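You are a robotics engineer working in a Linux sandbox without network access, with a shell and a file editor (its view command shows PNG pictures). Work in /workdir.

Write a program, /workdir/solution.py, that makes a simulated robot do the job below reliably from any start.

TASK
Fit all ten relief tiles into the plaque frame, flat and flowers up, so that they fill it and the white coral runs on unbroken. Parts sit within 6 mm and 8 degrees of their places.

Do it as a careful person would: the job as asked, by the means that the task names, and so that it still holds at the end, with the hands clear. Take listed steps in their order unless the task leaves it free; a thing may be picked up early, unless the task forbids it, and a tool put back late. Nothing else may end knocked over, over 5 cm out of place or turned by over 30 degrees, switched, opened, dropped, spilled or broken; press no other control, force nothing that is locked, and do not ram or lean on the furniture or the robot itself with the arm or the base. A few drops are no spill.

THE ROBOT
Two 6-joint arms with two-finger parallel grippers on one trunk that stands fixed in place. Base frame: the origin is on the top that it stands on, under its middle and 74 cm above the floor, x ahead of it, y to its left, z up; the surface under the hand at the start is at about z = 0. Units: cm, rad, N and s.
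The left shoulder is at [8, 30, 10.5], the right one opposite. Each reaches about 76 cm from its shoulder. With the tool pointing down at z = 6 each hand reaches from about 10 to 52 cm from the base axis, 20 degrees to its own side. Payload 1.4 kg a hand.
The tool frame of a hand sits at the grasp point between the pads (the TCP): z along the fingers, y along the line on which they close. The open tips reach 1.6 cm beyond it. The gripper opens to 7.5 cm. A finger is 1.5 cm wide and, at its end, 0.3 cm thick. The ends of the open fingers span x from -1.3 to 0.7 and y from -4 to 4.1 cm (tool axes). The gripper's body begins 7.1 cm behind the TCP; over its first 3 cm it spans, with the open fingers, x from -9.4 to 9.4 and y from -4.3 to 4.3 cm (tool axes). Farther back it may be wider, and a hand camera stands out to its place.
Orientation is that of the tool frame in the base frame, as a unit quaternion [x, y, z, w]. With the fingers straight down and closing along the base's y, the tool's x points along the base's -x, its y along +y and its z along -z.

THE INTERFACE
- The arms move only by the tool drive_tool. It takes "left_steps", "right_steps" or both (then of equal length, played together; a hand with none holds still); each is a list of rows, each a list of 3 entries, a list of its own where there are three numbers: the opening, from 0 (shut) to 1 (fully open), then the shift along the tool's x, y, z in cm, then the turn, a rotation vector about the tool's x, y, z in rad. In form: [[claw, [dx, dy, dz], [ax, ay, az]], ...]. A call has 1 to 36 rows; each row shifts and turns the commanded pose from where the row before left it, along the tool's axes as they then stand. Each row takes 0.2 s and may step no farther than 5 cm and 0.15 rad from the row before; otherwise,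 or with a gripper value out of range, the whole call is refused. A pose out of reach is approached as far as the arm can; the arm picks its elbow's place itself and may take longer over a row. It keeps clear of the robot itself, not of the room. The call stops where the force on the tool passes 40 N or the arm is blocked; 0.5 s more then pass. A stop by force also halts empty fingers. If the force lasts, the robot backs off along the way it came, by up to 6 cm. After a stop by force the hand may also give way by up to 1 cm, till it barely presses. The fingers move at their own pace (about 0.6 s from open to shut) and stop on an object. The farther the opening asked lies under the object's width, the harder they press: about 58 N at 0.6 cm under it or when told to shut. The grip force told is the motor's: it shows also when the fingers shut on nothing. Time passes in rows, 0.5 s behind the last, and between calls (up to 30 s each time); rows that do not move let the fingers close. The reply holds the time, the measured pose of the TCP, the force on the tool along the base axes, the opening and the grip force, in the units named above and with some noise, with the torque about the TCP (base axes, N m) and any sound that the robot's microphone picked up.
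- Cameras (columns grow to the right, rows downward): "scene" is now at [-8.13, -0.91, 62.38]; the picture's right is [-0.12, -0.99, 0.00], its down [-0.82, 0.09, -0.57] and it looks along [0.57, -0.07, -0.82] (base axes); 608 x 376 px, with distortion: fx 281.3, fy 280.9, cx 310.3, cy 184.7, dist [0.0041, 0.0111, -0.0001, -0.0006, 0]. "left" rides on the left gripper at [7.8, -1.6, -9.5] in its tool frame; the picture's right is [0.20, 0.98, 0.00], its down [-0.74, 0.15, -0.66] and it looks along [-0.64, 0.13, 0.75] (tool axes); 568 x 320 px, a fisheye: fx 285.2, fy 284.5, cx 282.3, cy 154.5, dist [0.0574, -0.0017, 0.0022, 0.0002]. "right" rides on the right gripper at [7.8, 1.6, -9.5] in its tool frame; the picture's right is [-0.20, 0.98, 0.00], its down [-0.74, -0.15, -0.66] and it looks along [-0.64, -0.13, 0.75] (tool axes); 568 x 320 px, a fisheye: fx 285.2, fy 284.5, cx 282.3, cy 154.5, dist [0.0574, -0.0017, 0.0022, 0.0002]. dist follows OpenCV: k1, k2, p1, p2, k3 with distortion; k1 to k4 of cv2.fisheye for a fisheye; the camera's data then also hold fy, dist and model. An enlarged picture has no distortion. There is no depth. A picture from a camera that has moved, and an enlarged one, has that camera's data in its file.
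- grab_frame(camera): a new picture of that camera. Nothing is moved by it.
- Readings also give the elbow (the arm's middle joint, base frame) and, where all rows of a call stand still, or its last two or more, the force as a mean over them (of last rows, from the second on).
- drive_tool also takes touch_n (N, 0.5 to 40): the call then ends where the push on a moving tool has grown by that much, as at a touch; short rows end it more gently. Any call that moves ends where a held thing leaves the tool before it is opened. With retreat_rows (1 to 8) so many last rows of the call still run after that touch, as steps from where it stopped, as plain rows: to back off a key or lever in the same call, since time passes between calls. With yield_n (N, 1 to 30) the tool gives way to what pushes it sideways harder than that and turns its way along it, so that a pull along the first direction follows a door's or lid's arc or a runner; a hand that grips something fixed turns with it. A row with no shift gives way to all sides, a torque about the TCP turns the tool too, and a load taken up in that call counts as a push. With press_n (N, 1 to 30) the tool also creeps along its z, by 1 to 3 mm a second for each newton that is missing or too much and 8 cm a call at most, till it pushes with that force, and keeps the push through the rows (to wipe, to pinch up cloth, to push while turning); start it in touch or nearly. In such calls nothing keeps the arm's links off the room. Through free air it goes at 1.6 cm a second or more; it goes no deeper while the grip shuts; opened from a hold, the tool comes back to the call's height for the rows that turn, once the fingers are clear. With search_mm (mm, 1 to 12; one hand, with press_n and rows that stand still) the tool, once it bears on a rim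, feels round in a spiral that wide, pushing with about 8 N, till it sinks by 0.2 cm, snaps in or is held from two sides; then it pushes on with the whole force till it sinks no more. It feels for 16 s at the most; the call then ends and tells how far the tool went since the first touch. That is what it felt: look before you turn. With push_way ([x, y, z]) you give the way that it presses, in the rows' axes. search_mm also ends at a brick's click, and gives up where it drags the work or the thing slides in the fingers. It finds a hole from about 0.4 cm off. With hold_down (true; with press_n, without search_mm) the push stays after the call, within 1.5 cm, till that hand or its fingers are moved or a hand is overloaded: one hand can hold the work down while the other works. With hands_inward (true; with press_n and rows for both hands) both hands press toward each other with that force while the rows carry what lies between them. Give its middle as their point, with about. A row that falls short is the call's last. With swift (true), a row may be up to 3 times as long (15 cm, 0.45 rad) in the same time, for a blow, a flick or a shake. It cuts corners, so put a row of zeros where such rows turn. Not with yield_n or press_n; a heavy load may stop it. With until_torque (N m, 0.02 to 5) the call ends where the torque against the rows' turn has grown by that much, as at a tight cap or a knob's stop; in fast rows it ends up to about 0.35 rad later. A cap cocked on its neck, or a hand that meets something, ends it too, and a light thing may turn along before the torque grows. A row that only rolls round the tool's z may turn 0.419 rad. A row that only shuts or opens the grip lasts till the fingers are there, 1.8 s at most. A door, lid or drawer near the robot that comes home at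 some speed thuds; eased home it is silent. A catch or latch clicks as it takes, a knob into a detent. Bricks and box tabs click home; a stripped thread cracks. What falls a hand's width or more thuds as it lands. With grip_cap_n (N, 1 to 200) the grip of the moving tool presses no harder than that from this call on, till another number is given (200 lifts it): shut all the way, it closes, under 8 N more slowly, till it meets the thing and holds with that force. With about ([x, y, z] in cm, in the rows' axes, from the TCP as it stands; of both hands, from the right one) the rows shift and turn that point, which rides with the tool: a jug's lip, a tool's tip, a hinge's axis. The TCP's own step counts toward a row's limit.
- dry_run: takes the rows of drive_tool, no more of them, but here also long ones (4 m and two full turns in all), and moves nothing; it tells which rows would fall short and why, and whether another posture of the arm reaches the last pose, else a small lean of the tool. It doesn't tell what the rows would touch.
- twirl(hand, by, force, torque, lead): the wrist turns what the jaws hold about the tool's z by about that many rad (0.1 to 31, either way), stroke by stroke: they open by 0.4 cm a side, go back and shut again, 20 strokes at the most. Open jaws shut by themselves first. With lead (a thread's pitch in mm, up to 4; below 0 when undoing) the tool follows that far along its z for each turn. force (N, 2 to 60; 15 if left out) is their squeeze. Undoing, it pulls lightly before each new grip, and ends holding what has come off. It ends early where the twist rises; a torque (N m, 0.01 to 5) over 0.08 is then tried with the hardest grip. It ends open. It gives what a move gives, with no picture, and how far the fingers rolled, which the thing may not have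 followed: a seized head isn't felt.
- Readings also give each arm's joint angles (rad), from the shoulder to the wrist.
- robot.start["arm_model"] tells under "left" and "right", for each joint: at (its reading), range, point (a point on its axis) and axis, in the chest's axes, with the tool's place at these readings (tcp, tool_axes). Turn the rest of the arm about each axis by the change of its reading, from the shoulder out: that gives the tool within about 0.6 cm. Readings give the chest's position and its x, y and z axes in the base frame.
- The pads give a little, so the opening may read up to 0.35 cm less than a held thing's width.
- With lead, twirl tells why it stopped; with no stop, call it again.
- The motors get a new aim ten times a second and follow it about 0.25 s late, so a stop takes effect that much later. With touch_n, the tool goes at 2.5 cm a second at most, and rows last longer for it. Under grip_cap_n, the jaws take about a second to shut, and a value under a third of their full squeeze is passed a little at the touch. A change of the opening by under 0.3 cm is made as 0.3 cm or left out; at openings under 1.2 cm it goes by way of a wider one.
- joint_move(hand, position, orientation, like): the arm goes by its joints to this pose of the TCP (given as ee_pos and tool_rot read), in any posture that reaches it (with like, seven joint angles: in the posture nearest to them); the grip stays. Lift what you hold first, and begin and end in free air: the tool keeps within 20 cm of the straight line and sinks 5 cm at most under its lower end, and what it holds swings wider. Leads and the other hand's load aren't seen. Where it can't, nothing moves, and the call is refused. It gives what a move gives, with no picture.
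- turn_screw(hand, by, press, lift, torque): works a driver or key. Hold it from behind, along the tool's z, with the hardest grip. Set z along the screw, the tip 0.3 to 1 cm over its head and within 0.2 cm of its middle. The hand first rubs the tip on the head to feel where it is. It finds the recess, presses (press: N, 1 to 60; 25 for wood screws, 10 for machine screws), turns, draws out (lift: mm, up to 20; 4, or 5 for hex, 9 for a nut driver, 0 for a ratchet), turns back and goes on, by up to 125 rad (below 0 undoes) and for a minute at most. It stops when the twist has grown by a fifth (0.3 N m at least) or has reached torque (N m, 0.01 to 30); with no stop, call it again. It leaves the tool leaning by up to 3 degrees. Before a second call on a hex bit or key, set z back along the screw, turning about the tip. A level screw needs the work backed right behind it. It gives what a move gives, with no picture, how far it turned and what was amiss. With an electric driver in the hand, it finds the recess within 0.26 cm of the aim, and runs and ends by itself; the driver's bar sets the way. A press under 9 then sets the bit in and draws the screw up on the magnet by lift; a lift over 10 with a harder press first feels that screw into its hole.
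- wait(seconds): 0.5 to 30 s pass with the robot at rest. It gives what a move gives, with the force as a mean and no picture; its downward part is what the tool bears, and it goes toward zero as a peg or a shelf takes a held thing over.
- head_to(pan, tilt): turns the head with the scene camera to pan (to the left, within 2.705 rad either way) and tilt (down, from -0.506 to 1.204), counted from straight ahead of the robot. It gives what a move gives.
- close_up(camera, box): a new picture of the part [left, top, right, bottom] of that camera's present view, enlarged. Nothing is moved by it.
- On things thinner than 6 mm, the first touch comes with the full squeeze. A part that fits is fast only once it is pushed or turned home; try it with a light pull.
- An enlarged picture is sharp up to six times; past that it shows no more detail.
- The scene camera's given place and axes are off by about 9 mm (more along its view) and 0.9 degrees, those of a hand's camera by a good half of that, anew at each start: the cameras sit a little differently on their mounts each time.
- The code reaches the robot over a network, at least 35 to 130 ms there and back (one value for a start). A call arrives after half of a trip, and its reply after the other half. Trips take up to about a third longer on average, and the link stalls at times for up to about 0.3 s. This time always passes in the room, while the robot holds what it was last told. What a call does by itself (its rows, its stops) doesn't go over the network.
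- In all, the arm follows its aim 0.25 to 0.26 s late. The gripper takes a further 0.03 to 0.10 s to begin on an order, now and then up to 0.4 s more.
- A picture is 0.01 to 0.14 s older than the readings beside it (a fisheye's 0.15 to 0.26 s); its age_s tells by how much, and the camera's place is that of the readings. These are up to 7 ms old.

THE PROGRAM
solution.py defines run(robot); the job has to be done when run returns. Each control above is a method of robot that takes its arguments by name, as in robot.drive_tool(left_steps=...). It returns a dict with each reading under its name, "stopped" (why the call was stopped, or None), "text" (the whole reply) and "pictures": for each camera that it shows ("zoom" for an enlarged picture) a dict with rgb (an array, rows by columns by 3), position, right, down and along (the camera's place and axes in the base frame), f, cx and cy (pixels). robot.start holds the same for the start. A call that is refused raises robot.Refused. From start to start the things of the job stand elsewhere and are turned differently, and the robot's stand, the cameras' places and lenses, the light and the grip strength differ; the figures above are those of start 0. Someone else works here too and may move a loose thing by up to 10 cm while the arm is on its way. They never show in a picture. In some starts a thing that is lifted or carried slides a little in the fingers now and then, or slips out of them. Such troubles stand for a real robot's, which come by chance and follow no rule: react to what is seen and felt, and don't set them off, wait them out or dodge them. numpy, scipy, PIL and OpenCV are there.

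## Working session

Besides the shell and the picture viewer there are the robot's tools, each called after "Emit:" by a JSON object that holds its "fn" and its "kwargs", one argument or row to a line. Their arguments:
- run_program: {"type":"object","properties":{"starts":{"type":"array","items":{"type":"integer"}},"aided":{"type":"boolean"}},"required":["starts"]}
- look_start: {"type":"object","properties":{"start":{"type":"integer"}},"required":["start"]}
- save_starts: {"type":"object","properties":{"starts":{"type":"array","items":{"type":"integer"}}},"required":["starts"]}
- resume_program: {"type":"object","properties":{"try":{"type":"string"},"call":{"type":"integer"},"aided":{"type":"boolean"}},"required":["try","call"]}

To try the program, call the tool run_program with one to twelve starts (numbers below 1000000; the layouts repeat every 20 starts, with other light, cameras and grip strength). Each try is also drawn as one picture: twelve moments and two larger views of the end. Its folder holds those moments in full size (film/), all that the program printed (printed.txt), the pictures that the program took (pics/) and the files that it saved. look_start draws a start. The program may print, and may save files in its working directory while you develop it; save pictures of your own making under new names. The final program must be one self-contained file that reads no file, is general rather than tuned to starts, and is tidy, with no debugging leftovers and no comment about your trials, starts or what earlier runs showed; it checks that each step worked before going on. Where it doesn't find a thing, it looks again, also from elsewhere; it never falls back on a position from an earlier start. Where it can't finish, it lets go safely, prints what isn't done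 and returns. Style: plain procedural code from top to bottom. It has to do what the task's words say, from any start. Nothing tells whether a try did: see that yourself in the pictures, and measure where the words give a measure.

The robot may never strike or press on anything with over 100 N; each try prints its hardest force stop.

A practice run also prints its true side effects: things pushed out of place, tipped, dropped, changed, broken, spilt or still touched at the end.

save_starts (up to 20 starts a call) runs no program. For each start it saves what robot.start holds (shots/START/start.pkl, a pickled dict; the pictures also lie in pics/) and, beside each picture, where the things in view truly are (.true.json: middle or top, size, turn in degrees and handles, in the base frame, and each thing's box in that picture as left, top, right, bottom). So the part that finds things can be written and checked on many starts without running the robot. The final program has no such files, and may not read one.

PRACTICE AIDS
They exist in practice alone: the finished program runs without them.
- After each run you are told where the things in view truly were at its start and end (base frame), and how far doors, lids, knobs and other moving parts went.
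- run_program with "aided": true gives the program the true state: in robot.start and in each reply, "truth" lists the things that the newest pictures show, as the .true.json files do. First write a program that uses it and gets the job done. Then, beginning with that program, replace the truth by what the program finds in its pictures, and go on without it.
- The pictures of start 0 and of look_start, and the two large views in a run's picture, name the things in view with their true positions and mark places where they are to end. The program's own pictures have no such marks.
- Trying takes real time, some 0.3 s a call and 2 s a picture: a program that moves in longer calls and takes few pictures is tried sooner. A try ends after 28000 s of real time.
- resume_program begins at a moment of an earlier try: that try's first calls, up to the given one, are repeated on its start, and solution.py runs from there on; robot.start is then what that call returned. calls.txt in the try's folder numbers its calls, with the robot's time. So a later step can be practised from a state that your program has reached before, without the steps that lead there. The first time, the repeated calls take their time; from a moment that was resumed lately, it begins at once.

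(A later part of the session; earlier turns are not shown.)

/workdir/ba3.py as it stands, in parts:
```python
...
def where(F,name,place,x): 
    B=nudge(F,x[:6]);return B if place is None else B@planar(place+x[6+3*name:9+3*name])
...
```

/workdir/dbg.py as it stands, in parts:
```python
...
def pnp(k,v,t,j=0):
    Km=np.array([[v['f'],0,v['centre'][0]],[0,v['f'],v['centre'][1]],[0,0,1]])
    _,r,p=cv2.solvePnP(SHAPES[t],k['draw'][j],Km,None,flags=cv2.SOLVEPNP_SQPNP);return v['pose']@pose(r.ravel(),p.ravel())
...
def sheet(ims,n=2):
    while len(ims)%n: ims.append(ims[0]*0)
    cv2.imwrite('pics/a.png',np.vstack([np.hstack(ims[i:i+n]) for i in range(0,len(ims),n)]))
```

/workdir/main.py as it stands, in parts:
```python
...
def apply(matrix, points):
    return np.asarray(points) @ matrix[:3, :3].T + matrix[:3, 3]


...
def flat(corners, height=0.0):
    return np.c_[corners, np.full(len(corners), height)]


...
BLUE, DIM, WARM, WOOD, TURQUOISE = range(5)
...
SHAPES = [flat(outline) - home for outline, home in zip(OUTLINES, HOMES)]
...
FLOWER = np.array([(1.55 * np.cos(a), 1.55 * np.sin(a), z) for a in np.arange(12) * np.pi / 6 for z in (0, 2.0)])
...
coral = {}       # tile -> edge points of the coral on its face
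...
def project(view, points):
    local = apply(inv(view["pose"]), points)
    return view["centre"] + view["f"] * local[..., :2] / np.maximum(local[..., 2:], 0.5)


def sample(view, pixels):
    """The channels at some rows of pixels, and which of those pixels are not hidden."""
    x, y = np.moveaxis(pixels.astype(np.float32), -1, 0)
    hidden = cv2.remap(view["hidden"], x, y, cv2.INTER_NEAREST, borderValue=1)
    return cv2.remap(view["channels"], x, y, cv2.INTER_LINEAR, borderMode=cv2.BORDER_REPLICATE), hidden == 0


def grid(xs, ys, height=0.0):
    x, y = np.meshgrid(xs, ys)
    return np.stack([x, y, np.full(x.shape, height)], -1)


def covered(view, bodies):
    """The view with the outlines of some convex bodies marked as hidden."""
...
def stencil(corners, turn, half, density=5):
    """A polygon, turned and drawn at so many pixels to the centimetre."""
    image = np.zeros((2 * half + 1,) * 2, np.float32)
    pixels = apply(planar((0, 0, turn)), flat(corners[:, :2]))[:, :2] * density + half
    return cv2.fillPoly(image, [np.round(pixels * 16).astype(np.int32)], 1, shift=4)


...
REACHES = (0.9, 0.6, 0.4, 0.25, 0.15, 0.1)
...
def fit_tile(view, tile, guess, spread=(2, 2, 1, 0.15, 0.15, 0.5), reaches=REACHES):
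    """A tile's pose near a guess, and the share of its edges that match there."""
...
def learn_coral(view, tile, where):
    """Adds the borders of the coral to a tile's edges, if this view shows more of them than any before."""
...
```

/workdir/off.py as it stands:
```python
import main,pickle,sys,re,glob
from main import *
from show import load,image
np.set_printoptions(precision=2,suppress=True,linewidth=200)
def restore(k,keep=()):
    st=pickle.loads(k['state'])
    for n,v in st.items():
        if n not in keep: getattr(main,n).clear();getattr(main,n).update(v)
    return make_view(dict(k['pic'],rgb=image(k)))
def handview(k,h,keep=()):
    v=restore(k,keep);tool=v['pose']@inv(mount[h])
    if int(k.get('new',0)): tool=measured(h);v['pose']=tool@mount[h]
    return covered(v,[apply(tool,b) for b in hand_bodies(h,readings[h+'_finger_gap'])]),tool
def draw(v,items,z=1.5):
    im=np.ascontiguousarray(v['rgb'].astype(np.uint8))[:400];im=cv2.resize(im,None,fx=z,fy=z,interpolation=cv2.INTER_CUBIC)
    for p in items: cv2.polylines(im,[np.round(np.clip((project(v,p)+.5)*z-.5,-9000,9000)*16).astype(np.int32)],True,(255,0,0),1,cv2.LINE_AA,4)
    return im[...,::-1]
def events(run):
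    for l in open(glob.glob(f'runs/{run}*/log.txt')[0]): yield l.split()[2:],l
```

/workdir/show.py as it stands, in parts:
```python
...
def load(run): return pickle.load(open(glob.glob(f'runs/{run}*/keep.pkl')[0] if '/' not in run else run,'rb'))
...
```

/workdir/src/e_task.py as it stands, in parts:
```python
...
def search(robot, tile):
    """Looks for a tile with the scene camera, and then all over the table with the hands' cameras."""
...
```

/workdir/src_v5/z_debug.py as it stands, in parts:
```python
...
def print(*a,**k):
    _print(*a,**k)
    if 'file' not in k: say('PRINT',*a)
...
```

View /workdir/pics/a.png

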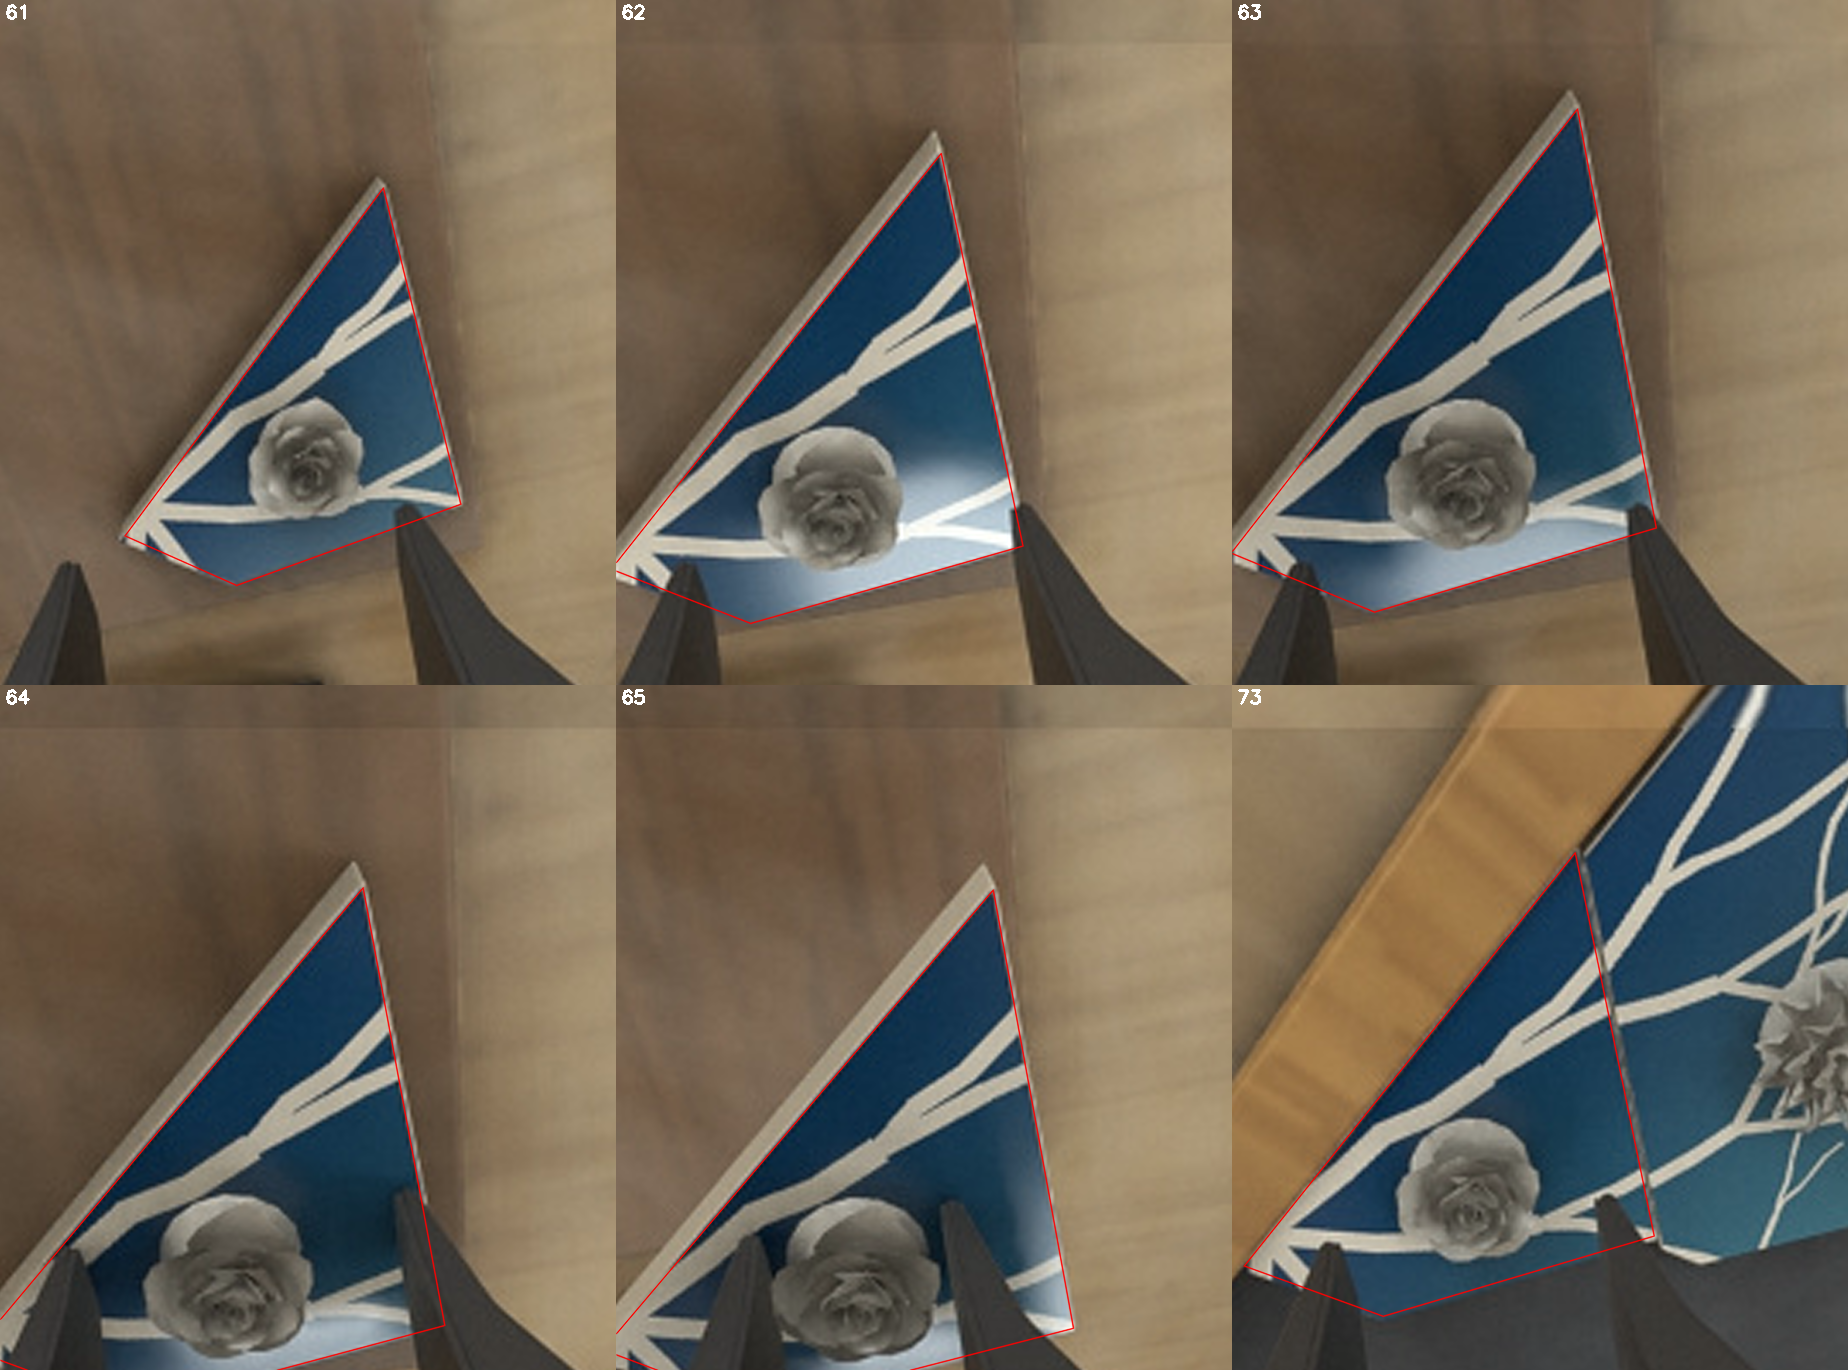

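```bash
cd /workdir && cat show.py | head -20; cat build.sh; ls runs | sed 's/_start.*//' | sort | uniq -c | tail -8; sed -n 22,50p runs/020_start39/log.txt | cut -c1-200; du -sh runs; df -h . | tail -1
```

```text
import sys,pickle,cv2,numpy as np,glob
def load(run): return pickle.load(open(glob.glob(f'runs/{run}*/keep.pkl')[0] if '/' not in run else run,'rb'))
def image(k): return cv2.imdecode(k['jpg'],1)
if __name__=='__main__':
    K=load(sys.argv[1]);z=float(sys.argv[2]);ims=[]
    for a in sys.argv[3:]:
        k=K[int(a.rstrip('n'))-1];im=image(k)[:600,:,::-1];im=cv2.resize(im,None,fx=z,fy=z,interpolation=cv2.INTER_CUBIC)
        if not a.endswith('n'):
            for p in k['draw']: cv2.polylines(im,[np.round(np.clip((p+.5)*z-.5,-9000,9000)*16).astype(np.int32)],True,(0,0,255),1,cv2.LINE_AA,4)
        cv2.putText(im,a,(5,18),0,.6,(255,255,255),2);c=np.zeros((int(600*z)+1,int(852*z)+1,3),np.uint8);c[:im.shape[0],:im.shape[1]]=im;ims.append(c)
    n=max(1,int(1850/ims[0].shape[1]));n=min(n,len(ims))
    while len(ims)%n: ims.append(ims[0]*0)
    cv2.imwrite('pics/a.png',np.vstack([np.hstack(ims[i:i+n]) for i in range(0,len(ims),n)]))
#!/bin/sh
cd /workdir
cat src/a_parts.py src/b_vision.py src/c_arm.py src/d_plan.py src/e_task.py > main.py
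if [ "$1" = final ]; then cp main.py solution.py; else cat main.py src/z_debug.py > solution.py; fi
python3 -c "import main"
      1 013
      1 014
      1 015
      4 016
      4 017
     12 018
      8 019
     12 020
  55.4 c39   identify p21 [ 55.33 -17.66] 0.98 8 [ 57.   -18.1    0.02   1.12 -45.81]
  55.4 c39   identify p21 [ 55.33 -17.66] 0.00 None None
  55.4 c40   identify p22 [24.73 30.32] 0.95 1 [  24.85   30.41    1.06    1.11 -114.09]
  55.4 c40   identify p22 [24.73 30.32] 0.00 None None
  55.4 c41   identify p23 [52.61 29.07] 0.90 4 [ 53.64  29.38   0.75   9.74 -74.65]
  55.4 c41   identify p23 [52.61 29.07] 0.00 None None
  55.4 c42   identify p24 [37.04 35.77] 0.90 2 [ 38.09  36.42   0.08   1.1  -65.12]
  55.4 c42   identify p24 [37.04 35.77] 0.00 None None
  55.4 c43   identify p25 [23.69 45.37] 0.87 0 [24.13 45.78  0.5   0.95 45.4 ]
  55.4 c43   identify p25 [23.69 45.37] 0.00 None None
  55.4 c44   identify p26 [46.11 49.61] 0.97 3 [47.3  50.59  0.09 11.26 24.62]
  55.4 c44   identify p26 [46.11 49.61] 0.00 None None
  55.4 c44 survey [0, 1, 2, 3, 4, 5, 6, 7, 8, 9] [] [] [ 36.28   5.34   0.88   1.28 -90.31]
  55.4 c44 choose 1 ['left', 'right'] 0 cost 0.04 left lean 0 q [-0.23 -0.2   2.42  0.93 -0.02 -1.24] None tile [  24.85   30.41    1.3     1.11 -114.09]
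 122.7 c48     refit 1 p27 0.94 [-0.81  1.31  1.35  0.87 -2.37  0.33]
 122.7 c48   sight 1 p27 share 0.94/6 [  24.04   31.71    2.65    2.06 -113.77] in tips [ 0.76 -0.74  6.45] F [-0.1, 0.8, -0.8] 13
 122.7 c48 choose 1 ['left'] 0 cost 0.08 left lean 0 q [-0.19 -0.31  2.44  0.97  0.   -1.27] None tile [  24.04   31.71    2.65    2.06 -113.77]
 124.6 c49     steer 1 err [ 0.21  0.08 -0.14  0.14 -0.33  0.06] trail [ 0.08  0.11 -0.07  0.32 -0.34 -0.18]
 124.6 c51     refit 1 p28 0.93 [-0.02  0.13  0.13 -0.07  0.42  0.27]
 124.6 c51   sight 1 p28 share 0.93/6 [  24.02   31.85    2.77    1.65 -113.5 ] in tips [-0.58  0.24  3.41] F [1.5, -0.9, 1.3] 13
 126.5 c52     steer 1 err [-0.04  0.06  0.08 -0.25  0.07  0.  ] trail [ 0.04  0.17  0.01  0.08 -0.27 -0.18]
 126.5 c54     refit 1 p29 0.92 [-0.07 -0.   -0.02  0.1   0.14 -0.15]
 132.5 c58   held 1 p30 share 0.91/1 moved [ 0.02  0.01 -0.1   0.31  0.03 -0.03] gap 2.72 24.0 F [-2.0, 0.3, -2.3]
 132.5 c58 seat 1 left [-0.47  0.67  1.36  1.12 -0.01 -0.58]
 135.4 c61   held 1 p31 share 0.93/1 moved [-0.    0.    0.    0.21  0.16  0.01] gap 2.72 24.4 F [-4.5, 2.8, -1.6]
 135.4 c61   plaque p31 left 0.71/2 [34.4   6.53  2.89] [-1.16 -0.34 -0.39] 
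 135.4 c61     lie 1 off [ 1.08  2.16 -0.1 ] z 4.04..4.33 entry [ 0.22 -0.22  0.  ] clear -2.08 of 0.30
 137.2 c62     steer 1 err [ 0.15  0.03  0.02 -0.22 -0.59 -0.17] trail [-0.11 -0.15  0.1   0.06 -0.43  0.01]
 137.2 c64   held 1 p32 share 0.92/1 moved [ 0.   -0.   -0.   -0.    0.    0.01] gap 2.72 23.9 F [3.5, -1.8, 0.5]
7.2G	runs
/dev/vda        252G  8.9G   73G  11% /
```

```bash
cd /workdir && cat > /tmp/col.py <<'E'
import sys;sys.path.insert(0,'/workdir')
from dbg import *
import os
out={}
for d in sorted(glob.glob('runs/01[678]_*')+glob.glob('runs/020_*')):
    run=os.path.basename(d);K=load(d+'/keep.pkl');sc={};hv={};cnt={};surveyed=False;hand=None;done=set()
    for l in open(d+'/log.txt'):
        w=l.split()[2:]
        if not w: continue
        if w[0]=='survey': surveyed=True
        if w[0]=='identify' and not surveyed and 'None' not in l:
            i=int(w[1][1:]);m=re.search(r'\] (\S+) (\d)',l);sh,t=float(m[1]),int(m[2]);j=cnt.get(i,0);cnt[i]=j+1
            if sh>sc.get(t,(0.5,))[0]: sc[t]=(sh,K[i-1],j)
        if w[0]=='choose': hand=re.search(r'cost \S+ (\w+)',l)[1]
        if w[0] in('sight','held'):
            t=int(w[1]);i=int(w[2][1:])
            if t in done: continue
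            hv.setdefault(t,[]).append((w[0],hand,K[i-1],float(w[4].split('/')[0])))
            if w[0]=='held': done.add(t)
    out[run]=(sc,hv);print(run,len(sc),' '.join('%.2f'%sc[t][0] if t in sc else '--' for t in range(10)))
pickle.dump(out,open('/tmp/col.pkl','wb'))
E
python3 /tmp/col.py
```

```text
016_start11 10 0.88 0.96 0.91 0.96 0.91 0.76 0.97 0.87 0.98 0.90
016_start12 10 0.85 0.97 0.91 0.96 0.93 0.76 0.99 0.87 0.98 0.90
016_start13 10 0.87 0.96 0.90 0.95 0.92 0.76 0.97 0.88 0.97 0.88
016_start6 10 0.86 0.98 0.91 0.97 0.94 0.76 0.97 0.89 0.98 0.95
017_start15 9 -- 0.96 0.91 0.97 0.91 0.75 0.99 0.83 0.99 0.87
017_start16 10 0.87 0.97 0.91 0.96 0.92 0.74 0.98 0.87 0.97 0.92
017_start17 10 0.87 0.95 0.90 0.95 0.92 0.75 0.97 0.87 0.99 0.91
017_start19 10 0.88 0.97 0.91 0.97 0.92 0.78 0.98 0.90 0.98 0.90
018_start20 10 0.88 0.99 0.91 0.98 0.94 0.80 0.99 0.93 0.97 0.93
018_start21 10 0.86 0.96 0.90 0.94 0.95 0.75 0.98 0.87 0.98 0.92
018_start22 9 0.89 0.96 0.89 -- 0.91 0.74 0.98 0.83 0.96 0.87
018_start23 10 0.88 0.97 0.90 0.96 0.90 0.74 0.96 0.86 0.97 0.90
018_start24 10 0.86 0.95 0.89 0.92 0.90 0.73 0.97 0.82 0.98 0.84
018_start25 10 0.87 0.98 0.91 0.96 0.93 0.73 0.98 0.92 0.99 0.93
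018_start27 10 0.88 0.98 0.91 0.97 0.96 0.75 0.96 0.88 0.98 0.87
018_start28 10 0.92 0.97 0.91 0.97 0.93 0.78 0.97 0.89 0.98 0.91
018_start29 10 0.89 0.96 0.90 0.97 0.92 0.74 0.97 0.86 0.98 0.90
018_start30 10 0.80 0.98 0.91 0.97 0.92 0.74 0.97 0.90 0.99 0.91
018_start34 9 -- 0.97 0.90 0.97 0.94 0.77 1.00 0.89 0.98 0.92
018_start38 10 0.87 0.96 0.91 0.95 0.91 0.75 0.99 0.86 0.96 0.92
020_start26 10 0.86 0.98 0.91 0.97 0.94 0.76 0.97 0.89 0.99 0.92
020_start31 10 0.86 0.95 0.90 0.95 0.88 0.73 0.95 0.81 0.96 0.86
020_start32 10 0.87 0.98 0.91 0.97 0.94 0.78 0.99 0.90 0.99 0.92
020_start33 10 0.87 0.96 0.91 0.96 0.92 0.75 0.96 0.87 0.98 0.91
020_start35 10 0.76 0.95 0.89 0.95 0.89 0.74 0.98 0.81 0.98 0.84
020_start36 10 0.85 0.96 0.88 0.92 0.92 0.74 0.99 0.87 0.95 0.91
020_start37 10 0.86 0.95 0.88 0.95 0.90 0.73 0.94 0.81 0.98 0.86
020_start39 10 0.87 0.95 0.90 0.97 0.90 0.75 0.99 0.82 0.98 0.89
020_start40 10 0.88 0.97 0.91 0.96 0.92 0.74 0.98 0.85 0.97 0.87
020_start42 9 0.89 0.95 0.91 -- 0.93 0.75 0.99 0.84 0.98 0.88
020_start45 10 0.83 0.88 0.86 0.90 0.91 0.79 0.91 0.81 0.90 0.88
020_start54 10 0.80 0.95 0.89 0.97 0.92 0.73 0.98 0.84 0.97 0.90
```

```bash
cd /workdir && cat > /tmp/ref.py <<'E'
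import sys;sys.path.insert(0,'/workdir')
from dbg import *
D=pickle.load(open('/tmp/col.pkl','rb'))
steps=np.arange(-140,141)/20;points=grid(steps,steps)
acc={t:[] for t in range(10)};SC={}
for run,(sc,hv) in D.items():
    for t,(sh,k,j) in sc.items():
        v=restore(k);main.coral.clear();w=pnp(k,v,t,j)
        ch,shown=sample(covered(v,[apply(w,FLOWER)]),project(v,apply(w,points)))
        d=ch[...,DIM];face=stencil(SHAPES[t],0,140,20)>0
        lo,hi=np.percentile(d[face&shown],(1,70))
        acc[t].append(np.where(shown,(d-lo)/(hi-lo),np.nan))
        learn_coral(v,t,w);SC[run,t]=main.coral.get(t,np.zeros((0,7)))
REF={};ims=[]
for t in range(10):
    m=np.nanmedian(acc[t],0);ok=np.isfinite(acc[t]).sum(0)>4;m=np.nan_to_num(m,nan=1)*80+25
    face=cv2.erode(stencil(SHAPES[t],0,140,20)*ok,np.ones((9,9)))>0
    dim=cv2.GaussianBlur(m.astype(np.float32),(0,0),1)
    b=np.nonzero(face&(cv2.Canny(dim.clip(0,255).astype(np.uint8),30,40,L2gradient=True)>0))
    ry,rx=(s[b] for s in np.gradient(dim));ways=flat(np.c_[ry,-rx]/np.hypot(rx,ry)[:,None])
    e=np.c_[points[b],ways,np.full(len(ways),DIM)];REF[t]=e[np.random.default_rng(0).permutation(len(e))[::4]]
    im=np.dstack([(255-2*m).clip(0,255)*(stencil(SHAPES[t],0,140,20)>0)]*3).astype(np.uint8);im[b]=(0,0,255);ims.append(cv2.resize(im[::-1],None,fx=1.3,fy=1.3))
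    print(t,len(REF[t]),[len(SC[r,t]) for r in D if (r,t) in SC])
pickle.dump((REF,SC),open('/tmp/ref.pkl','wb'));sheet(ims,5)
E
python3 /tmp/ref.py 2>&1 | grep -v Warn
```

```text
  m=np.nanmedian(acc[t],0);ok=np.isfinite(acc[t]).sum(0)>4;m=np.nan_to_num(m,nan=1)*80+25
0 83 [58, 88, 70, 80, 81, 82, 71, 54, 80, 55, 61, 53, 63, 82, 53, 60, 67, 79, 78, 57, 88, 69, 88, 82, 82, 69, 54, 57, 64, 76]
1 21 [21, 21, 22, 21, 21, 21, 21, 21, 21, 21, 22, 21, 21, 21, 21, 21, 21, 22, 22, 21, 21, 21, 21, 21, 21, 21, 21, 21, 21, 21, 21, 21]
2 58 [56, 56, 54, 55, 57, 60, 58, 56, 57, 57, 51, 57, 54, 53, 59, 56, 54, 58, 56, 57, 55, 55, 55, 55, 56, 59, 58, 57, 57, 54, 53, 57]
3 56 [38, 43, 38, 37, 38, 54, 48, 37, 55, 39, 46, 53, 53, 20, 51, 54, 20, 35, 51, 37, 38, 43, 37, 39, 54, 48, 38, 54, 54, 35]
4 268 [193, 190, 178, 190, 213, 198, 196, 190, 158, 160, 188, 172, 198, 168, 150, 215, 177, 208, 214, 156, 189, 190, 189, 178, 211, 194, 197, 195, 160, 191, 167, 214]
5 125 [106, 107, 113, 104, 113, 120, 120, 114, 107, 116, 106, 118, 114, 104, 119, 110, 114, 97, 114, 113, 107, 106, 107, 113, 115, 120, 119, 111, 105, 107, 103, 116]
6 63 [57, 16, 64, 64, 34, 37, 60, 21, 42, 44, 42, 62, 43, 63, 63, 62, 60, 63, 43, 29, 65, 56, 16, 64, 34, 39, 60, 22, 43, 42, 63, 46]
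7 335 [325, 323, 313, 331, 313, 307, 304, 312, 303, 312, 332, 309, 326, 326, 301, 318, 330, 309, 315, 321, 326, 323, 324, 313, 315, 299, 298, 314, 297, 335, 325, 312]
8 27 [0, 23, 24, 26, 7, 25, 7, 4, 25, 7, 6, 23, 25, 8, 26, 26, 27, 1, 25, 12, 25, 0, 25, 25, 7, 25, 7, 4, 22, 5, 8, 24]
9 341 [259, 253, 233, 221, 258, 262, 248, 253, 237, 246, 235, 216, 236, 245, 230, 264, 260, 216, 270, 269, 219, 256, 250, 236, 254, 255, 233, 256, 234, 245, 245, 280]
```

View /workdir/pics/a.png

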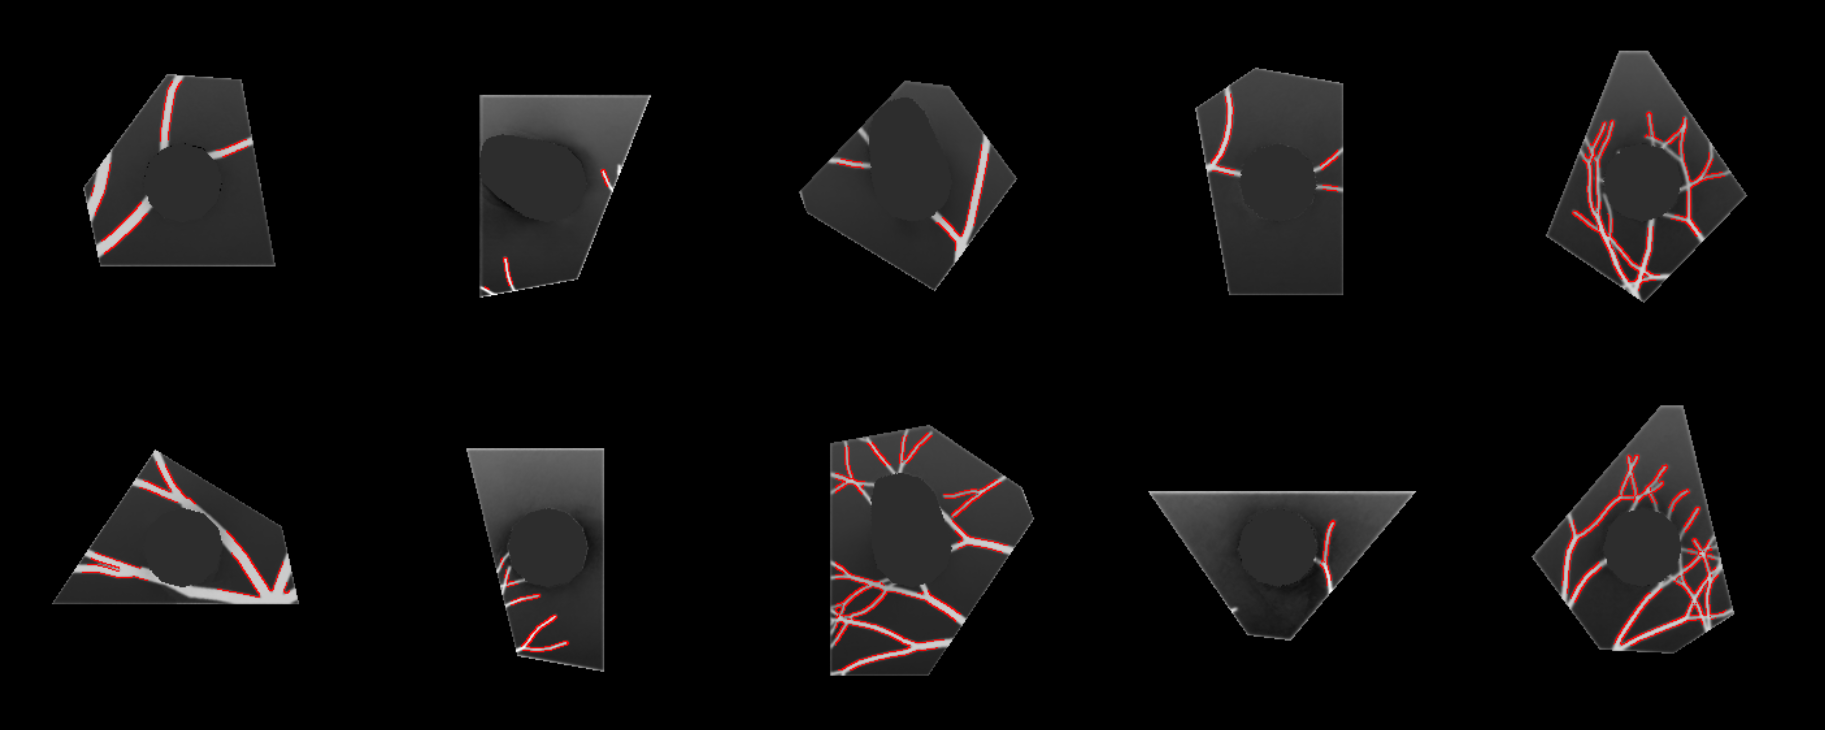

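```bash
cd /workdir && cat > /tmp/ev.py <<'E'
import sys;sys.path.insert(0,'/workdir')
from dbg import *
D=pickle.load(open('/tmp/col.pkl','rb'));REF,SC=pickle.load(open('/tmp/ref.pkl','rb'))
def err(a,b,t):
    h=apply(inv(a)@b,SHAPES[t]);return np.degrees(np.arccos(min((inv(a)@b)[2,2],1))),abs(h[:,2]).max(),norm(h[:,:2]-SHAPES[t][:,:2],axis=1).max()
R={t:[] for t in range(10)}
for run,(sc,hv) in D.items():
    for t,L in hv.items():
        if (run,t) not in SC or L[-1][0]!='held': continue
        runs=[];sims=SC[run,t]
        for kind,h,k,sh in L:
            if not k['draw']: continue
            v,tool=handview(k,h);own=dict(main.coral);w=pnp(k,v,t,-1)
            main.coral[t]=REF[t];r,s=fit_tile(v,t,w);r,s=fit_tile(v,t,r,reaches=REACHES[2:])
            main.coral[t]=sims;a,sa=fit_tile(v,t,w);a,sa=fit_tile(v,t,a,reaches=REACHES[2:])
            if kind=='sight' and sa>.62: learn_coral(v,t,a);sims=main.coral[t]
            runs.append((err(r,w,t),err(r,a,t),s,sa,sh))
        if runs: R[t].append((run,runs[0],runs[-1]))
for t in range(10):
    for j,n in ((1,'first'),(2,'held')):
        A=np.array([x[j][0] for x in R[t]]);B=np.array([x[j][1] for x in R[t]]);S=np.array([x[j][2:] for x in R[t]])
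        print(t,n,'run tilt/z/xy med',np.median(A,0),'max',A.max(0),'| scene',np.median(B,0),B.max(0),'share',S.mean(0),R[t][B[:,0].argmax()][0])
E
python3 /tmp/ev.py
```

```text
0 first run tilt/z/xy med [0.43 0.05 0.01] max [1.27 0.18 0.05] | scene [0.23 0.02 0.01] [0.85 0.08 0.03] share [0.86 0.85 0.84] 020_start54
0 held run tilt/z/xy med [0.23 0.02 0.01] max [0.84 0.17 0.08] | scene [0.12 0.01 0.01] [0.6  0.08 0.03] share [0.84 0.83 0.83] 018_start20
1 first run tilt/z/xy med [0.11 0.01 0.  ] max [0.37 0.06 0.02] | scene [0.07 0.01 0.  ] [0.16 0.02 0.  ] share [0.96 0.95 0.97] 018_start21
1 held run tilt/z/xy med [0.09 0.01 0.01] max [1.34 0.09 0.03] | scene [0.02 0.   0.  ] [0.64 0.06 0.01] share [0.95 0.94 0.94] 018_start22
2 first run tilt/z/xy med [0.15 0.02 0.01] max [0.39 0.04 0.02] | scene [0.08 0.01 0.  ] [0.39 0.04 0.01] share [0.89 0.89 0.9 ] 020_start54
2 held run tilt/z/xy med [0.12 0.01 0.01] max [0.95 0.09 0.03] | scene [0.07 0.01 0.  ] [0.67 0.05 0.02] share [0.89 0.89 0.88] 018_start30
3 first run tilt/z/xy med [0.13 0.02 0.01] max [0.63 0.1  0.03] | scene [0.08 0.01 0.  ] [0.44 0.07 0.02] share [0.92 0.92 0.94] 016_start13
3 held run tilt/z/xy med [0.12 0.02 0.01] max [0.65 0.04 0.03] | scene [0.06 0.01 0.01] [0.41 0.04 0.02] share [0.93 0.93 0.92] 018_start24
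4 first run tilt/z/xy med [0.17 0.02 0.01] max [1.47 0.17 0.04] | scene [0.1  0.02 0.01] [0.78 0.1  0.02] share [0.91 0.9  0.92] 017_start15
4 held run tilt/z/xy med [0.14 0.01 0.01] max [0.85 0.09 0.05] | scene [0.11 0.01 0.01] [0.84 0.08 0.05] share [0.86 0.85 0.84] 020_start39
5 first run tilt/z/xy med [0.53 0.08 0.02] max [8.93 1.37 0.28] | scene [0.26 0.03 0.01] [1.96 0.17 0.04] share [0.8  0.79 0.76] 016_start11
5 held run tilt/z/xy med [0.74 0.08 0.02] max [4.79 0.47 0.14] | scene [0.43 0.05 0.01] [1.56 0.11 0.04] share [0.79 0.78 0.78] 018_start21
6 first run tilt/z/xy med [0.23 0.04 0.01] max [2.3  0.24 0.03] | scene [0.13 0.02 0.  ] [1.39 0.16 0.03] share [0.93 0.93 0.95] 020_start35
6 held run tilt/z/xy med [0.16 0.02 0.01] max [0.58 0.08 0.04] | scene [0.13 0.01 0.01] [0.5  0.06 0.03] share [0.92 0.91 0.9 ] 017_start19
7 first run tilt/z/xy med [0.18 0.03 0.01] max [1.2  0.14 0.03] | scene [0.1  0.02 0.  ] [0.45 0.05 0.01] share [0.88 0.88 0.86] 020_start35
7 held run tilt/z/xy med [0.13 0.02 0.01] max [0.94 0.09 0.04] | scene [0.09 0.01 0.01] [0.6  0.07 0.03] share [0.85 0.83 0.82] 020_start35
8 first run tilt/z/xy med [0.15 0.02 0.01] max [1.56 0.23 0.06] | scene [0.06 0.01 0.  ] [0.76 0.1  0.03] share [0.93 0.94 0.96] 018_start24
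8 held run tilt/z/xy med [0.15 0.02 0.01] max [11.44  1.15  0.54] | scene [0.06 0.   0.  ] [0.71 0.11 0.06] share [0.92 0.92 0.93] 018_start27
9 first run tilt/z/xy med [0.2  0.03 0.01] max [5.15 0.57 0.11] | scene [0.17 0.02 0.01] [0.45 0.05 0.02] share [0.88 0.87 0.88] 020_start54
9 held run tilt/z/xy med [0.18 0.02 0.01] max [3.89 0.32 0.23] | scene [0.13 0.02 0.01] [0.43 0.05 0.04] share [0.84 0.84 0.82] 018_start21
```

```bash
cd /workdir && sed -n 535,640p runs/020_start42/log.txt | cut -c1-200
```

```text
 697.9 c582   plaque p179 right 0.62/8 [29.15 17.48  3.48] [ 3.38 -3.04  0.03] 1:0.77 7:0.73 4:0.64 8:0.83 2:0.46 0:0.61 9:0.85
 697.9 c582     lie 6 off [ 0.07  0.12 -0.29] z -0.01..0.09 entry [-0.11 -0.11  0.  ] clear -0.06 of 0.19
 701.9 c586   plaque p180 right 0.63/7 [29.24 17.63  3.5 ] [ 3.39 -3.06  0.08] 1:0.75 7:0.80 4:0.71 8:0.84 2:0.49 0:0.57 9:0.86 6:0.93
 701.9 c586     lie 6 off [ 0.07  0.14 -0.31] z 0.00..0.12 entry [-0.12 -0.12  0.  ] clear -0.08 of 0.20
 701.9 c586     lie 6 off [ 0.05  0.12 -0.31] z -0.06..0.06 entry [-0.12 -0.12  0.  ] clear -0.05 of 0.20
 701.9 c586   home right 6 p180 share 0.95/1 True
 701.9 c586     lie 6 off [ 0.07  0.14 -0.31] z 0.00..0.12 entry [-0.12 -0.12  0.  ] clear -0.08 of 0.20
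 701.9 c586   judge right 6 p180 share 0.95/1 OK
 701.9 c586 SEATED 6 1:[-0.2   0.19 -0.45] 7:[-0.23  0.02  0.58] 5:[-0.25  0.1  -0.61] 4:[-0.05  0.09  0.23] 8:[-0.08  0.14 -0.32] 2:[-0.14  0.1  -0.02] 0:[-0.11  0.02 -0.4 ] 9:[ 0.08 -0.07  0.01] 6:[
 717.2 c594   identify p183 [50.35 59.18] 0.90 3 [  49.53   58.5     2.05   20.77 -144.27]
 717.2 c594 survey [3] [0, 1, 2, 4, 5, 6, 7, 8, 9] [] [ 30.8   15.67   2.29   0.73 -90.57]
 717.2 c594 choose 3 ['left', 'right'] 0 cost 26.15 left lean 41 q [ 0.7   1.1   0.5   1.33 -0.5  -0.61] None tile [  49.53   58.5     2.05   20.77 -144.27]
 717.2 c597 choose 3 ['left', 'right'] 150 cost 7.10 left lean 36 q [ 0.59  1.06  0.54  1.27 -0.04  0.06] [ 34.5 -13.5   1.3   0.   90. ] tile [  49.53   58.5     2.05   20.77 -144.27]
 729.8 c600     refit 3 p185 -0.16 [ 1.76  1.28 -1.59 -0.52  0.32  3.29]
 729.8 c600   identify p185 [49.53 58.5 ] 0.87 3 [  48.07   58.14    1.21   23.36 -145.4 ]
 729.8 c600   sight 3 p185 share 0.87/22 [  48.07   58.14    1.21   23.36 -145.4 ] in tips [5.64 1.54 6.84] F [-1.3, -2.1, -0.8] 35
 729.8 c600 choose 3 ['left'] 150 cost 3.90 left lean 36 q [ 0.63  0.99  0.71  1.2  -0.11  0.05] [ 34.5 -13.5   1.3   0.   90. ] tile [  48.07   58.14    1.21   23.36 -145.4 ]
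 733.0 c601     steer 1 err [-0.17 -0.03 -0.05 -0.53 -0.08 -0.18] trail [-0.23  0.44 -0.02 -0.37 -0.04  0.23]
 733.0 c603     refit 3 p186 0.91 [-0.21  0.49  0.39  0.08 -0.06  1.73]
 733.0 c603   sight 3 p186 share 0.91/6 [  47.86   58.64    1.61   23.25 -143.66] in tips [0.65 0.51 2.99] F [3.8, 3.0, -1.3] 35
 733.0 c603 PRINT Tile 3: the arm does not reach that far.
 735.0 c604 choose 3 ['left', 'right'] 0 cost 23.13 left lean 41 q [ 0.75  1.03  0.67  1.27 -0.56 -0.61] None tile [  47.86   58.64    1.61   23.25 -143.66]
 741.4 c608 choose 3 ['left', 'right'] 150 cost 4.67 left lean 36 q [ 0.66  0.99  0.69  1.21 -0.21 -0.09] [ 28.5 -14.5   1.3   0.   90. ] tile [  47.86   58.64    1.61   23.25 -143.66]
 750.8 c611     refit 3 p188 0.91 [ 0.26 -0.59 -0.19 -0.34  0.27 -1.27]
 750.8 c611   sight 3 p188 share 0.91/6 [  48.12   58.04    1.41   23.68 -144.98] in tips [4.01 0.79 7.26] F [-4.1, -3.7, -1.6] 35
 750.8 c611 choose 3 ['left'] 150 cost 4.85 left lean 36 q [ 0.65  1.    0.68  1.22 -0.21 -0.1 ] [ 28.5 -14.5   1.3   0.   90. ] tile [  48.12   58.04    1.41   23.68 -144.98]
 750.8 c611 PRINT Tile 3: the arm does not reach that far.
 750.8 c611 choose 3 ['left', 'right'] 0 cost 23.95 left lean 41 q [ 0.73  1.04  0.65  1.29 -0.57 -0.62] None tile [  48.12   58.04    1.41   23.68 -144.98]
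 757.9 c615 choose 3 ['left', 'right'] 150 cost 5.05 left lean 36 q [ 0.63  1.    0.68  1.22 -0.11  0.06] [ 35.  -13.5   1.3   0.   90. ] tile [  48.12   58.04    1.41   23.68 -144.98]
 767.4 c618     refit 3 p190 0.92 [-0.09  0.   -0.12 -0.01 -0.21  0.05]
 767.4 c618   sight 3 p190 share 0.92/6 [  48.03   58.05    1.29   23.57 -144.98] in tips [3.72 1.49 7.37] F [-4.9, -3.2, -2.7] 35
 767.4 c618 choose 3 ['left'] 150 cost 4.32 left lean 36 q [ 0.63  0.98  0.72  1.2  -0.11  0.06] [ 35.  -13.5   1.3   0.   90. ] tile [  48.03   58.05    1.29   23.57 -144.98]
 770.3 c619     steer 1 err [ 0.02 -0.02  0.07  0.03  0.21 -0.21] trail [-0.17  0.45 -0.19 -0.24  0.39  0.15]
 770.3 c621     refit 3 p191 0.90 [-0.24  0.51  0.12  0.2   0.17  1.2 ]
 770.3 c621   sight 3 p191 share 0.90/6 [  47.79   58.55    1.42   23.5  -143.67] in tips [0.52 0.5  3.17] F [-0.4, 0.8, 1.0] 35
 770.3 c621 PRINT Tile 3: the arm does not reach that far.
 772.3 c622 choose 3 ['left', 'right'] 0 cost 23.00 left lean 41 q [ 0.75  1.03  0.68  1.26 -0.56 -0.61] None tile [  47.79   58.55    1.42   23.5  -143.67]
 778.6 c626 choose 3 ['left', 'right'] 150 cost 4.97 left lean 36 q [ 0.66  0.99  0.7   1.21 -0.21 -0.09] [ 29.  -14.5   1.3   0.   90. ] tile [  47.79   58.55    1.42   23.5  -143.67]
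 788.1 c629     refit 3 p193 0.93 [ 0.36 -0.53  0.02 -0.06 -0.26 -1.38]
 788.1 c629   sight 3 p193 share 0.93/6 [  48.15   58.03    1.44   23.39 -145.13] in tips [3.61 0.75 7.14] F [1.2, 1.1, 0.8] 35
 788.1 c629 choose 3 ['left'] 150 cost 4.91 left lean 36 q [ 0.65  0.99  0.7   1.21 -0.22 -0.11] [ 29.  -14.5   1.3   0.   90. ] tile [  48.15   58.03    1.44   23.39 -145.13]
 788.1 c629 PRINT Tile 3: the arm does not reach that far.
 788.1 c629 choose 3 ['left', 'right'] 0 cost 23.40 left lean 41 q [ 0.73  1.03  0.67  1.27 -0.57 -0.62] None tile [  48.15   58.03    1.44   23.39 -145.13]
 795.3 c633 choose 3 ['left', 'right'] 150 cost 5.11 left lean 36 q [ 0.63  0.99  0.7   1.21 -0.11  0.06] [ 29.  -14.5   1.3   0.   90. ] tile [  48.15   58.03    1.44   23.39 -145.13]
 804.8 c636     refit 3 p195 0.93 [-0.06  0.09 -0.09  0.11 -0.06  0.11]
 804.8 c636   sight 3 p195 share 0.93/6 [  48.09   58.12    1.35   23.26 -145.  ] in tips [3.51 1.31 6.91] F [3.8, 2.2, 2.2] 35
 804.8 c636 choose 3 ['left'] 150 cost 4.78 left lean 36 q [ 0.63  0.98  0.72  1.2  -0.11  0.06] [ 29.  -14.5   1.3   0.   90. ] tile [  48.09   58.12    1.35   23.26 -145.  ]
 807.4 c637     steer 1 err [-0.    0.16 -0.18  0.15  0.12 -0.29] trail [-0.16  0.46  0.05 -0.04  0.11  0.19]
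 807.4 c639     refit 3 p196 0.91 [-0.28  0.45  0.11 -0.12  0.31  1.15]
 807.4 c639   sight 3 p196 share 0.91/6 [  47.81   58.57    1.46   23.54 -143.81] in tips [0.56 0.68 3.42] F [2.7, 2.2, 0.8] 35
 807.4 c639 PRINT Tile 3: the arm does not reach that far.
 809.5 c640 choose 3 ['left', 'right'] 0 cost 23.44 left lean 41 q [ 0.75  1.03  0.67  1.27 -0.56 -0.61] None tile [  47.81   58.57    1.46   23.54 -143.81]
 815.8 c644 choose 3 ['left', 'right'] 150 cost 5.70 left lean 36 q [ 0.66  1.    0.69  1.22 -0.21 -0.1 ] [ 34.5 -13.5   1.3   0.  120. ] tile [  47.81   58.57    1.46   23.54 -143.81]
 825.2 c647     refit 3 p198 0.94 [ 0.35 -0.55 -0.   -0.08 -0.31 -1.23]
 825.2 c647   sight 3 p198 share 0.94/6 [  48.16   58.02    1.46   23.42 -145.14] in tips [3.45 0.79 6.96] F [3.9, 3.9, 1.2] 35
 825.2 c647 choose 3 ['left'] 150 cost 5.43 left lean 36 q [ 0.65  0.99  0.7   1.21 -0.22 -0.1 ] [ 34.5 -13.5   1.3   0.  120. ] tile [  48.16   58.02    1.46   23.42 -145.14]
 825.2 c647 PRINT Tile 3: the arm does not reach that far.
 825.2 c647 choose 3 ['left', 'right'] 0 cost 23.51 left lean 41 q [ 0.73  1.03  0.67  1.27 -0.57 -0.62] None tile [  48.16   58.02    1.46   23.42 -145.14]
 832.3 c651 choose 3 ['left', 'right'] 150 cost 5.65 left lean 36 q [ 0.63  0.99  0.7   1.21 -0.11  0.06] [ 35.  -13.5   1.3   0.   90. ] tile [  48.16   58.02    1.46   23.42 -145.14]
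 841.8 c654     refit 3 p200 0.93 [-0.07  0.04 -0.11  0.08  0.09 -0.06]
 841.8 c654   sight 3 p200 share 0.93/6 [  48.09   58.05    1.34   23.42 -145.15] in tips [3.59 1.35 7.16] F [2.2, 2.5, 1.1] 35
 841.8 c654 choose 3 ['left'] 150 cost 5.43 left lean 36 q [ 0.63  0.98  0.71  1.2  -0.11  0.06] [ 35.  -13.5   1.3   0.   90. ] tile [  48.09   58.05    1.34   23.42 -145.15]
 841.8 c654 PRINT Tile 3: the arm does not reach that far.
 841.8 c654 choose 3 ['left', 'right'] 0 cost 23.35 left lean 41 q [ 0.73  1.03  0.67  1.27 -0.57 -0.62] None tile [  48.09   58.05    1.34   23.42 -145.15]
 848.9 c658 choose 3 ['left', 'right'] 150 cost 5.68 left lean 36 q [ 0.63  0.98  0.71  1.2  -0.11  0.06] [ 35.  -13.5   1.3   0.   90. ] tile [  48.09   58.05    1.34   23.42 -145.15]
 858.4 c661     refit 3 p202 0.94 [-0.04  0.01 -0.03 -0.02  0.06  0.  ]
 858.4 c661   sight 3 p202 share 0.94/6 [  48.05   58.07    1.31   23.46 -145.14] in tips [3.41 1.36 7.06] F [0.5, 1.9, 0.2] 35
 858.4 c661 choose 3 ['left'] 150 cost 5.64 left lean 36 q [ 0.63  0.98  0.71  1.2  -0.11  0.06] [ 35.  -13.5   1.3   0.   90. ] tile [  48.05   58.07    1.31   23.46 -145.14]
 861.0 c662     steer 1 err [-0.13  0.02 -0.06 -0.21  0.43 -0.19] trail [-0.24  0.48  0.02 -0.2   0.27  0.17]
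 861.0 c664     refit 3 p203 0.90 [-0.26  0.54  0.12  0.07  0.1   1.39]
 861.0 c664   sight 3 p203 share 0.90/6 [  47.8    58.6     1.43   23.47 -143.7 ] in tips [0.67 0.67 3.26] F [1.7, 0.3, 1.0] 35
 861.0 c664 PRINT Tile 3: the arm does not reach that far.
 863.2 c665 choose 3 ['left', 'right'] 0 cost 23.35 left lean 41 q [ 0.75  1.03  0.68  1.26 -0.56 -0.61] None tile [  47.8    58.6     1.43   23.47 -143.7 ]
 869.5 c669 choose 3 ['left', 'right'] 150 cost 6.28 left lean 36 q [ 0.66  0.99  0.7   1.21 -0.21 -0.09] [ 29.  -14.5   1.3   0.   90. ] tile [  47.8    58.6     1.43   23.47 -143.7 ]
 879.1 c672     refit 3 p205 0.93 [ 0.36 -0.56  0.03 -0.03 -0.36 -1.3 ]
 879.1 c672   sight 3 p205 share 0.93/6 [  48.15   58.04    1.46   23.29 -145.1 ] in tips [3.55 0.8  6.8 ] F [2.2, 3.1, 1.6] 35
 879.1 c672 choose 3 ['left'] 150 cost 5.96 left lean 36 q [ 0.65  0.98  0.71  1.2  -0.22 -0.1 ] [ 29.  -14.5   1.3   0.   90. ] tile [  48.15   58.04    1.46   23.29 -145.1 ]
 879.1 c672 PRINT Tile 3: the arm does not reach that far.
 879.1 c672 choose 3 ['left', 'right'] 0 cost 23.37 left lean 41 q [ 0.73  1.03  0.68  1.27 -0.57 -0.62] None tile [  48.15   58.04    1.46   23.29 -145.1 ]
 886.3 c676 choose 3 ['left', 'right'] 150 cost 6.19 left lean 36 q [ 0.65  0.98  0.71  1.2  -0.22 -0.1 ] [ 28.5 -14.5   1.3   0.   90. ] tile [  48.15   58.04    1.46   23.29 -145.1 ]
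 895.7 c679     refit 3 p207 0.93 [-0.04  0.01 -0.04 -0.03  0.3   0.01]
 895.7 c679   sight 3 p207 share 0.93/6 [  48.11   58.05    1.42   23.49 -145.03] in tips [3.7  1.45 6.8 ] F [1.5, 1.2, 1.3] 35
 895.7 c679 choose 3 ['left'] 150 cost 6.44 left lean 36 q [ 0.65  0.99  0.7   1.21 -0.22 -0.1 ] [ 28.5 -14.5   1.3   0.   90. ] tile [  48.11   58.05    1.42   23.49 -145.03]
 895.7 c679 PRINT Tile 3: the tile lies otherwise than it seemed.
 902.8 c684   plaque p209 scene 0.77/1 [30.89 15.7   2.22] [ 0.82 -0.15 -0.36] 1:0.90 7:0.66 5:0.73 4:0.86 8:0.94 2:0.62 0:0.74 9:0.79 6:0.91
 902.8 c684     lie 1 off [-0.12  0.12 -0.79] z 0.07..0.19 entry [-0.02  0.02  0.  ] clear -0.10 of 0.06
 902.8 c684     lie 1 off [-0.17  0.21 -0.79] z -0.06..0.06 entry [-0.02  0.02  0.  ] clear -0.17 of 0.06
 902.8 c684   home scene 1 p209 share 0.95/1 True
 902.8 c684     lie 7 off [-0.36  0.3   0.6 ] z -0.45..-0.37 entry [-0.06  0.07 -0.  ] clear -0.32 of 0.02
 902.8 c684     lie 7 off [-0.2   0.07  0.6 ] z -0.05..0.03 entry [-0.06  0.07 -0.  ] clear -0.16 of 0.02
 902.8 c684   home scene 7 p209 share 0.95/2 True
 902.8 c684     lie 5 off [-0.3   0.06 -0.25] z -0.17..-0.08 entry [-0.31  0.03  0.  ] clear 0.08 of 0.11
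 902.8 c684     lie 5 off [-0.26 -0.   -0.25] z -0.05..0.03 entry [-0.31  0.03  0.  ] clear 0.06 of 0.11
 902.8 c684   home scene 5 p209 share 0.95/3 True
 902.8 c684     lie 4 off [-0.11  0.21  0.42] z -0.22..-0.14 entry [-0.23 -0.02  0.11] clear -0.13 of 0.10
 902.8 c684     lie 4 off [-0.05  0.09  0.42] z -0.04..0.04 entry [-0.23 -0.02  0.11] clear -0.01 of 0.10
 902.8 c684   home scene 4 p209 share 0.95/4 True
 902.8 c684     lie 8 off [-0.14  0.24  0.15] z -0.01..0.04 entry [-0.08  0.    0.15] clear -0.18 of 0.07
 902.8 c684     lie 8 off [-0.14  0.25  0.15] z -0.02..0.02 entry [-0.08  0.    0.15] clear -0.19 of 0.07
 902.8 c684   home scene 8 p209 share 0.95/5 True
 902.8 c684     lie 2 off [-0.35  0.47 -0.14] z -0.83..-0.60 entry [-0.27 -0.07  0.  ] clear -0.37 of 0.07
 902.8 c684     lie 2 off [-0.16  0.03 -0.14] z -0.10..0.13 entry [-0.27 -0.07  0.  ] clear 0.04 of 0.07
 902.8 c684   home scene 2 p209 share 0.95/6 True
 902.8 c684     lie 0 off [-0.44  0.24 -0.46] z -0.56..-0.43 entry [-0.31  0.02  0.  ] clear -0.15 of 0.10
 902.8 c684     lie 0 off [-0.35 -0.03 -0.46] z -0.07..0.07 entry [-0.31  0.02  0.  ] clear 0.02 of 0.10
 902.8 c684   home scene 0 p209 share 0.95/7 True
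```

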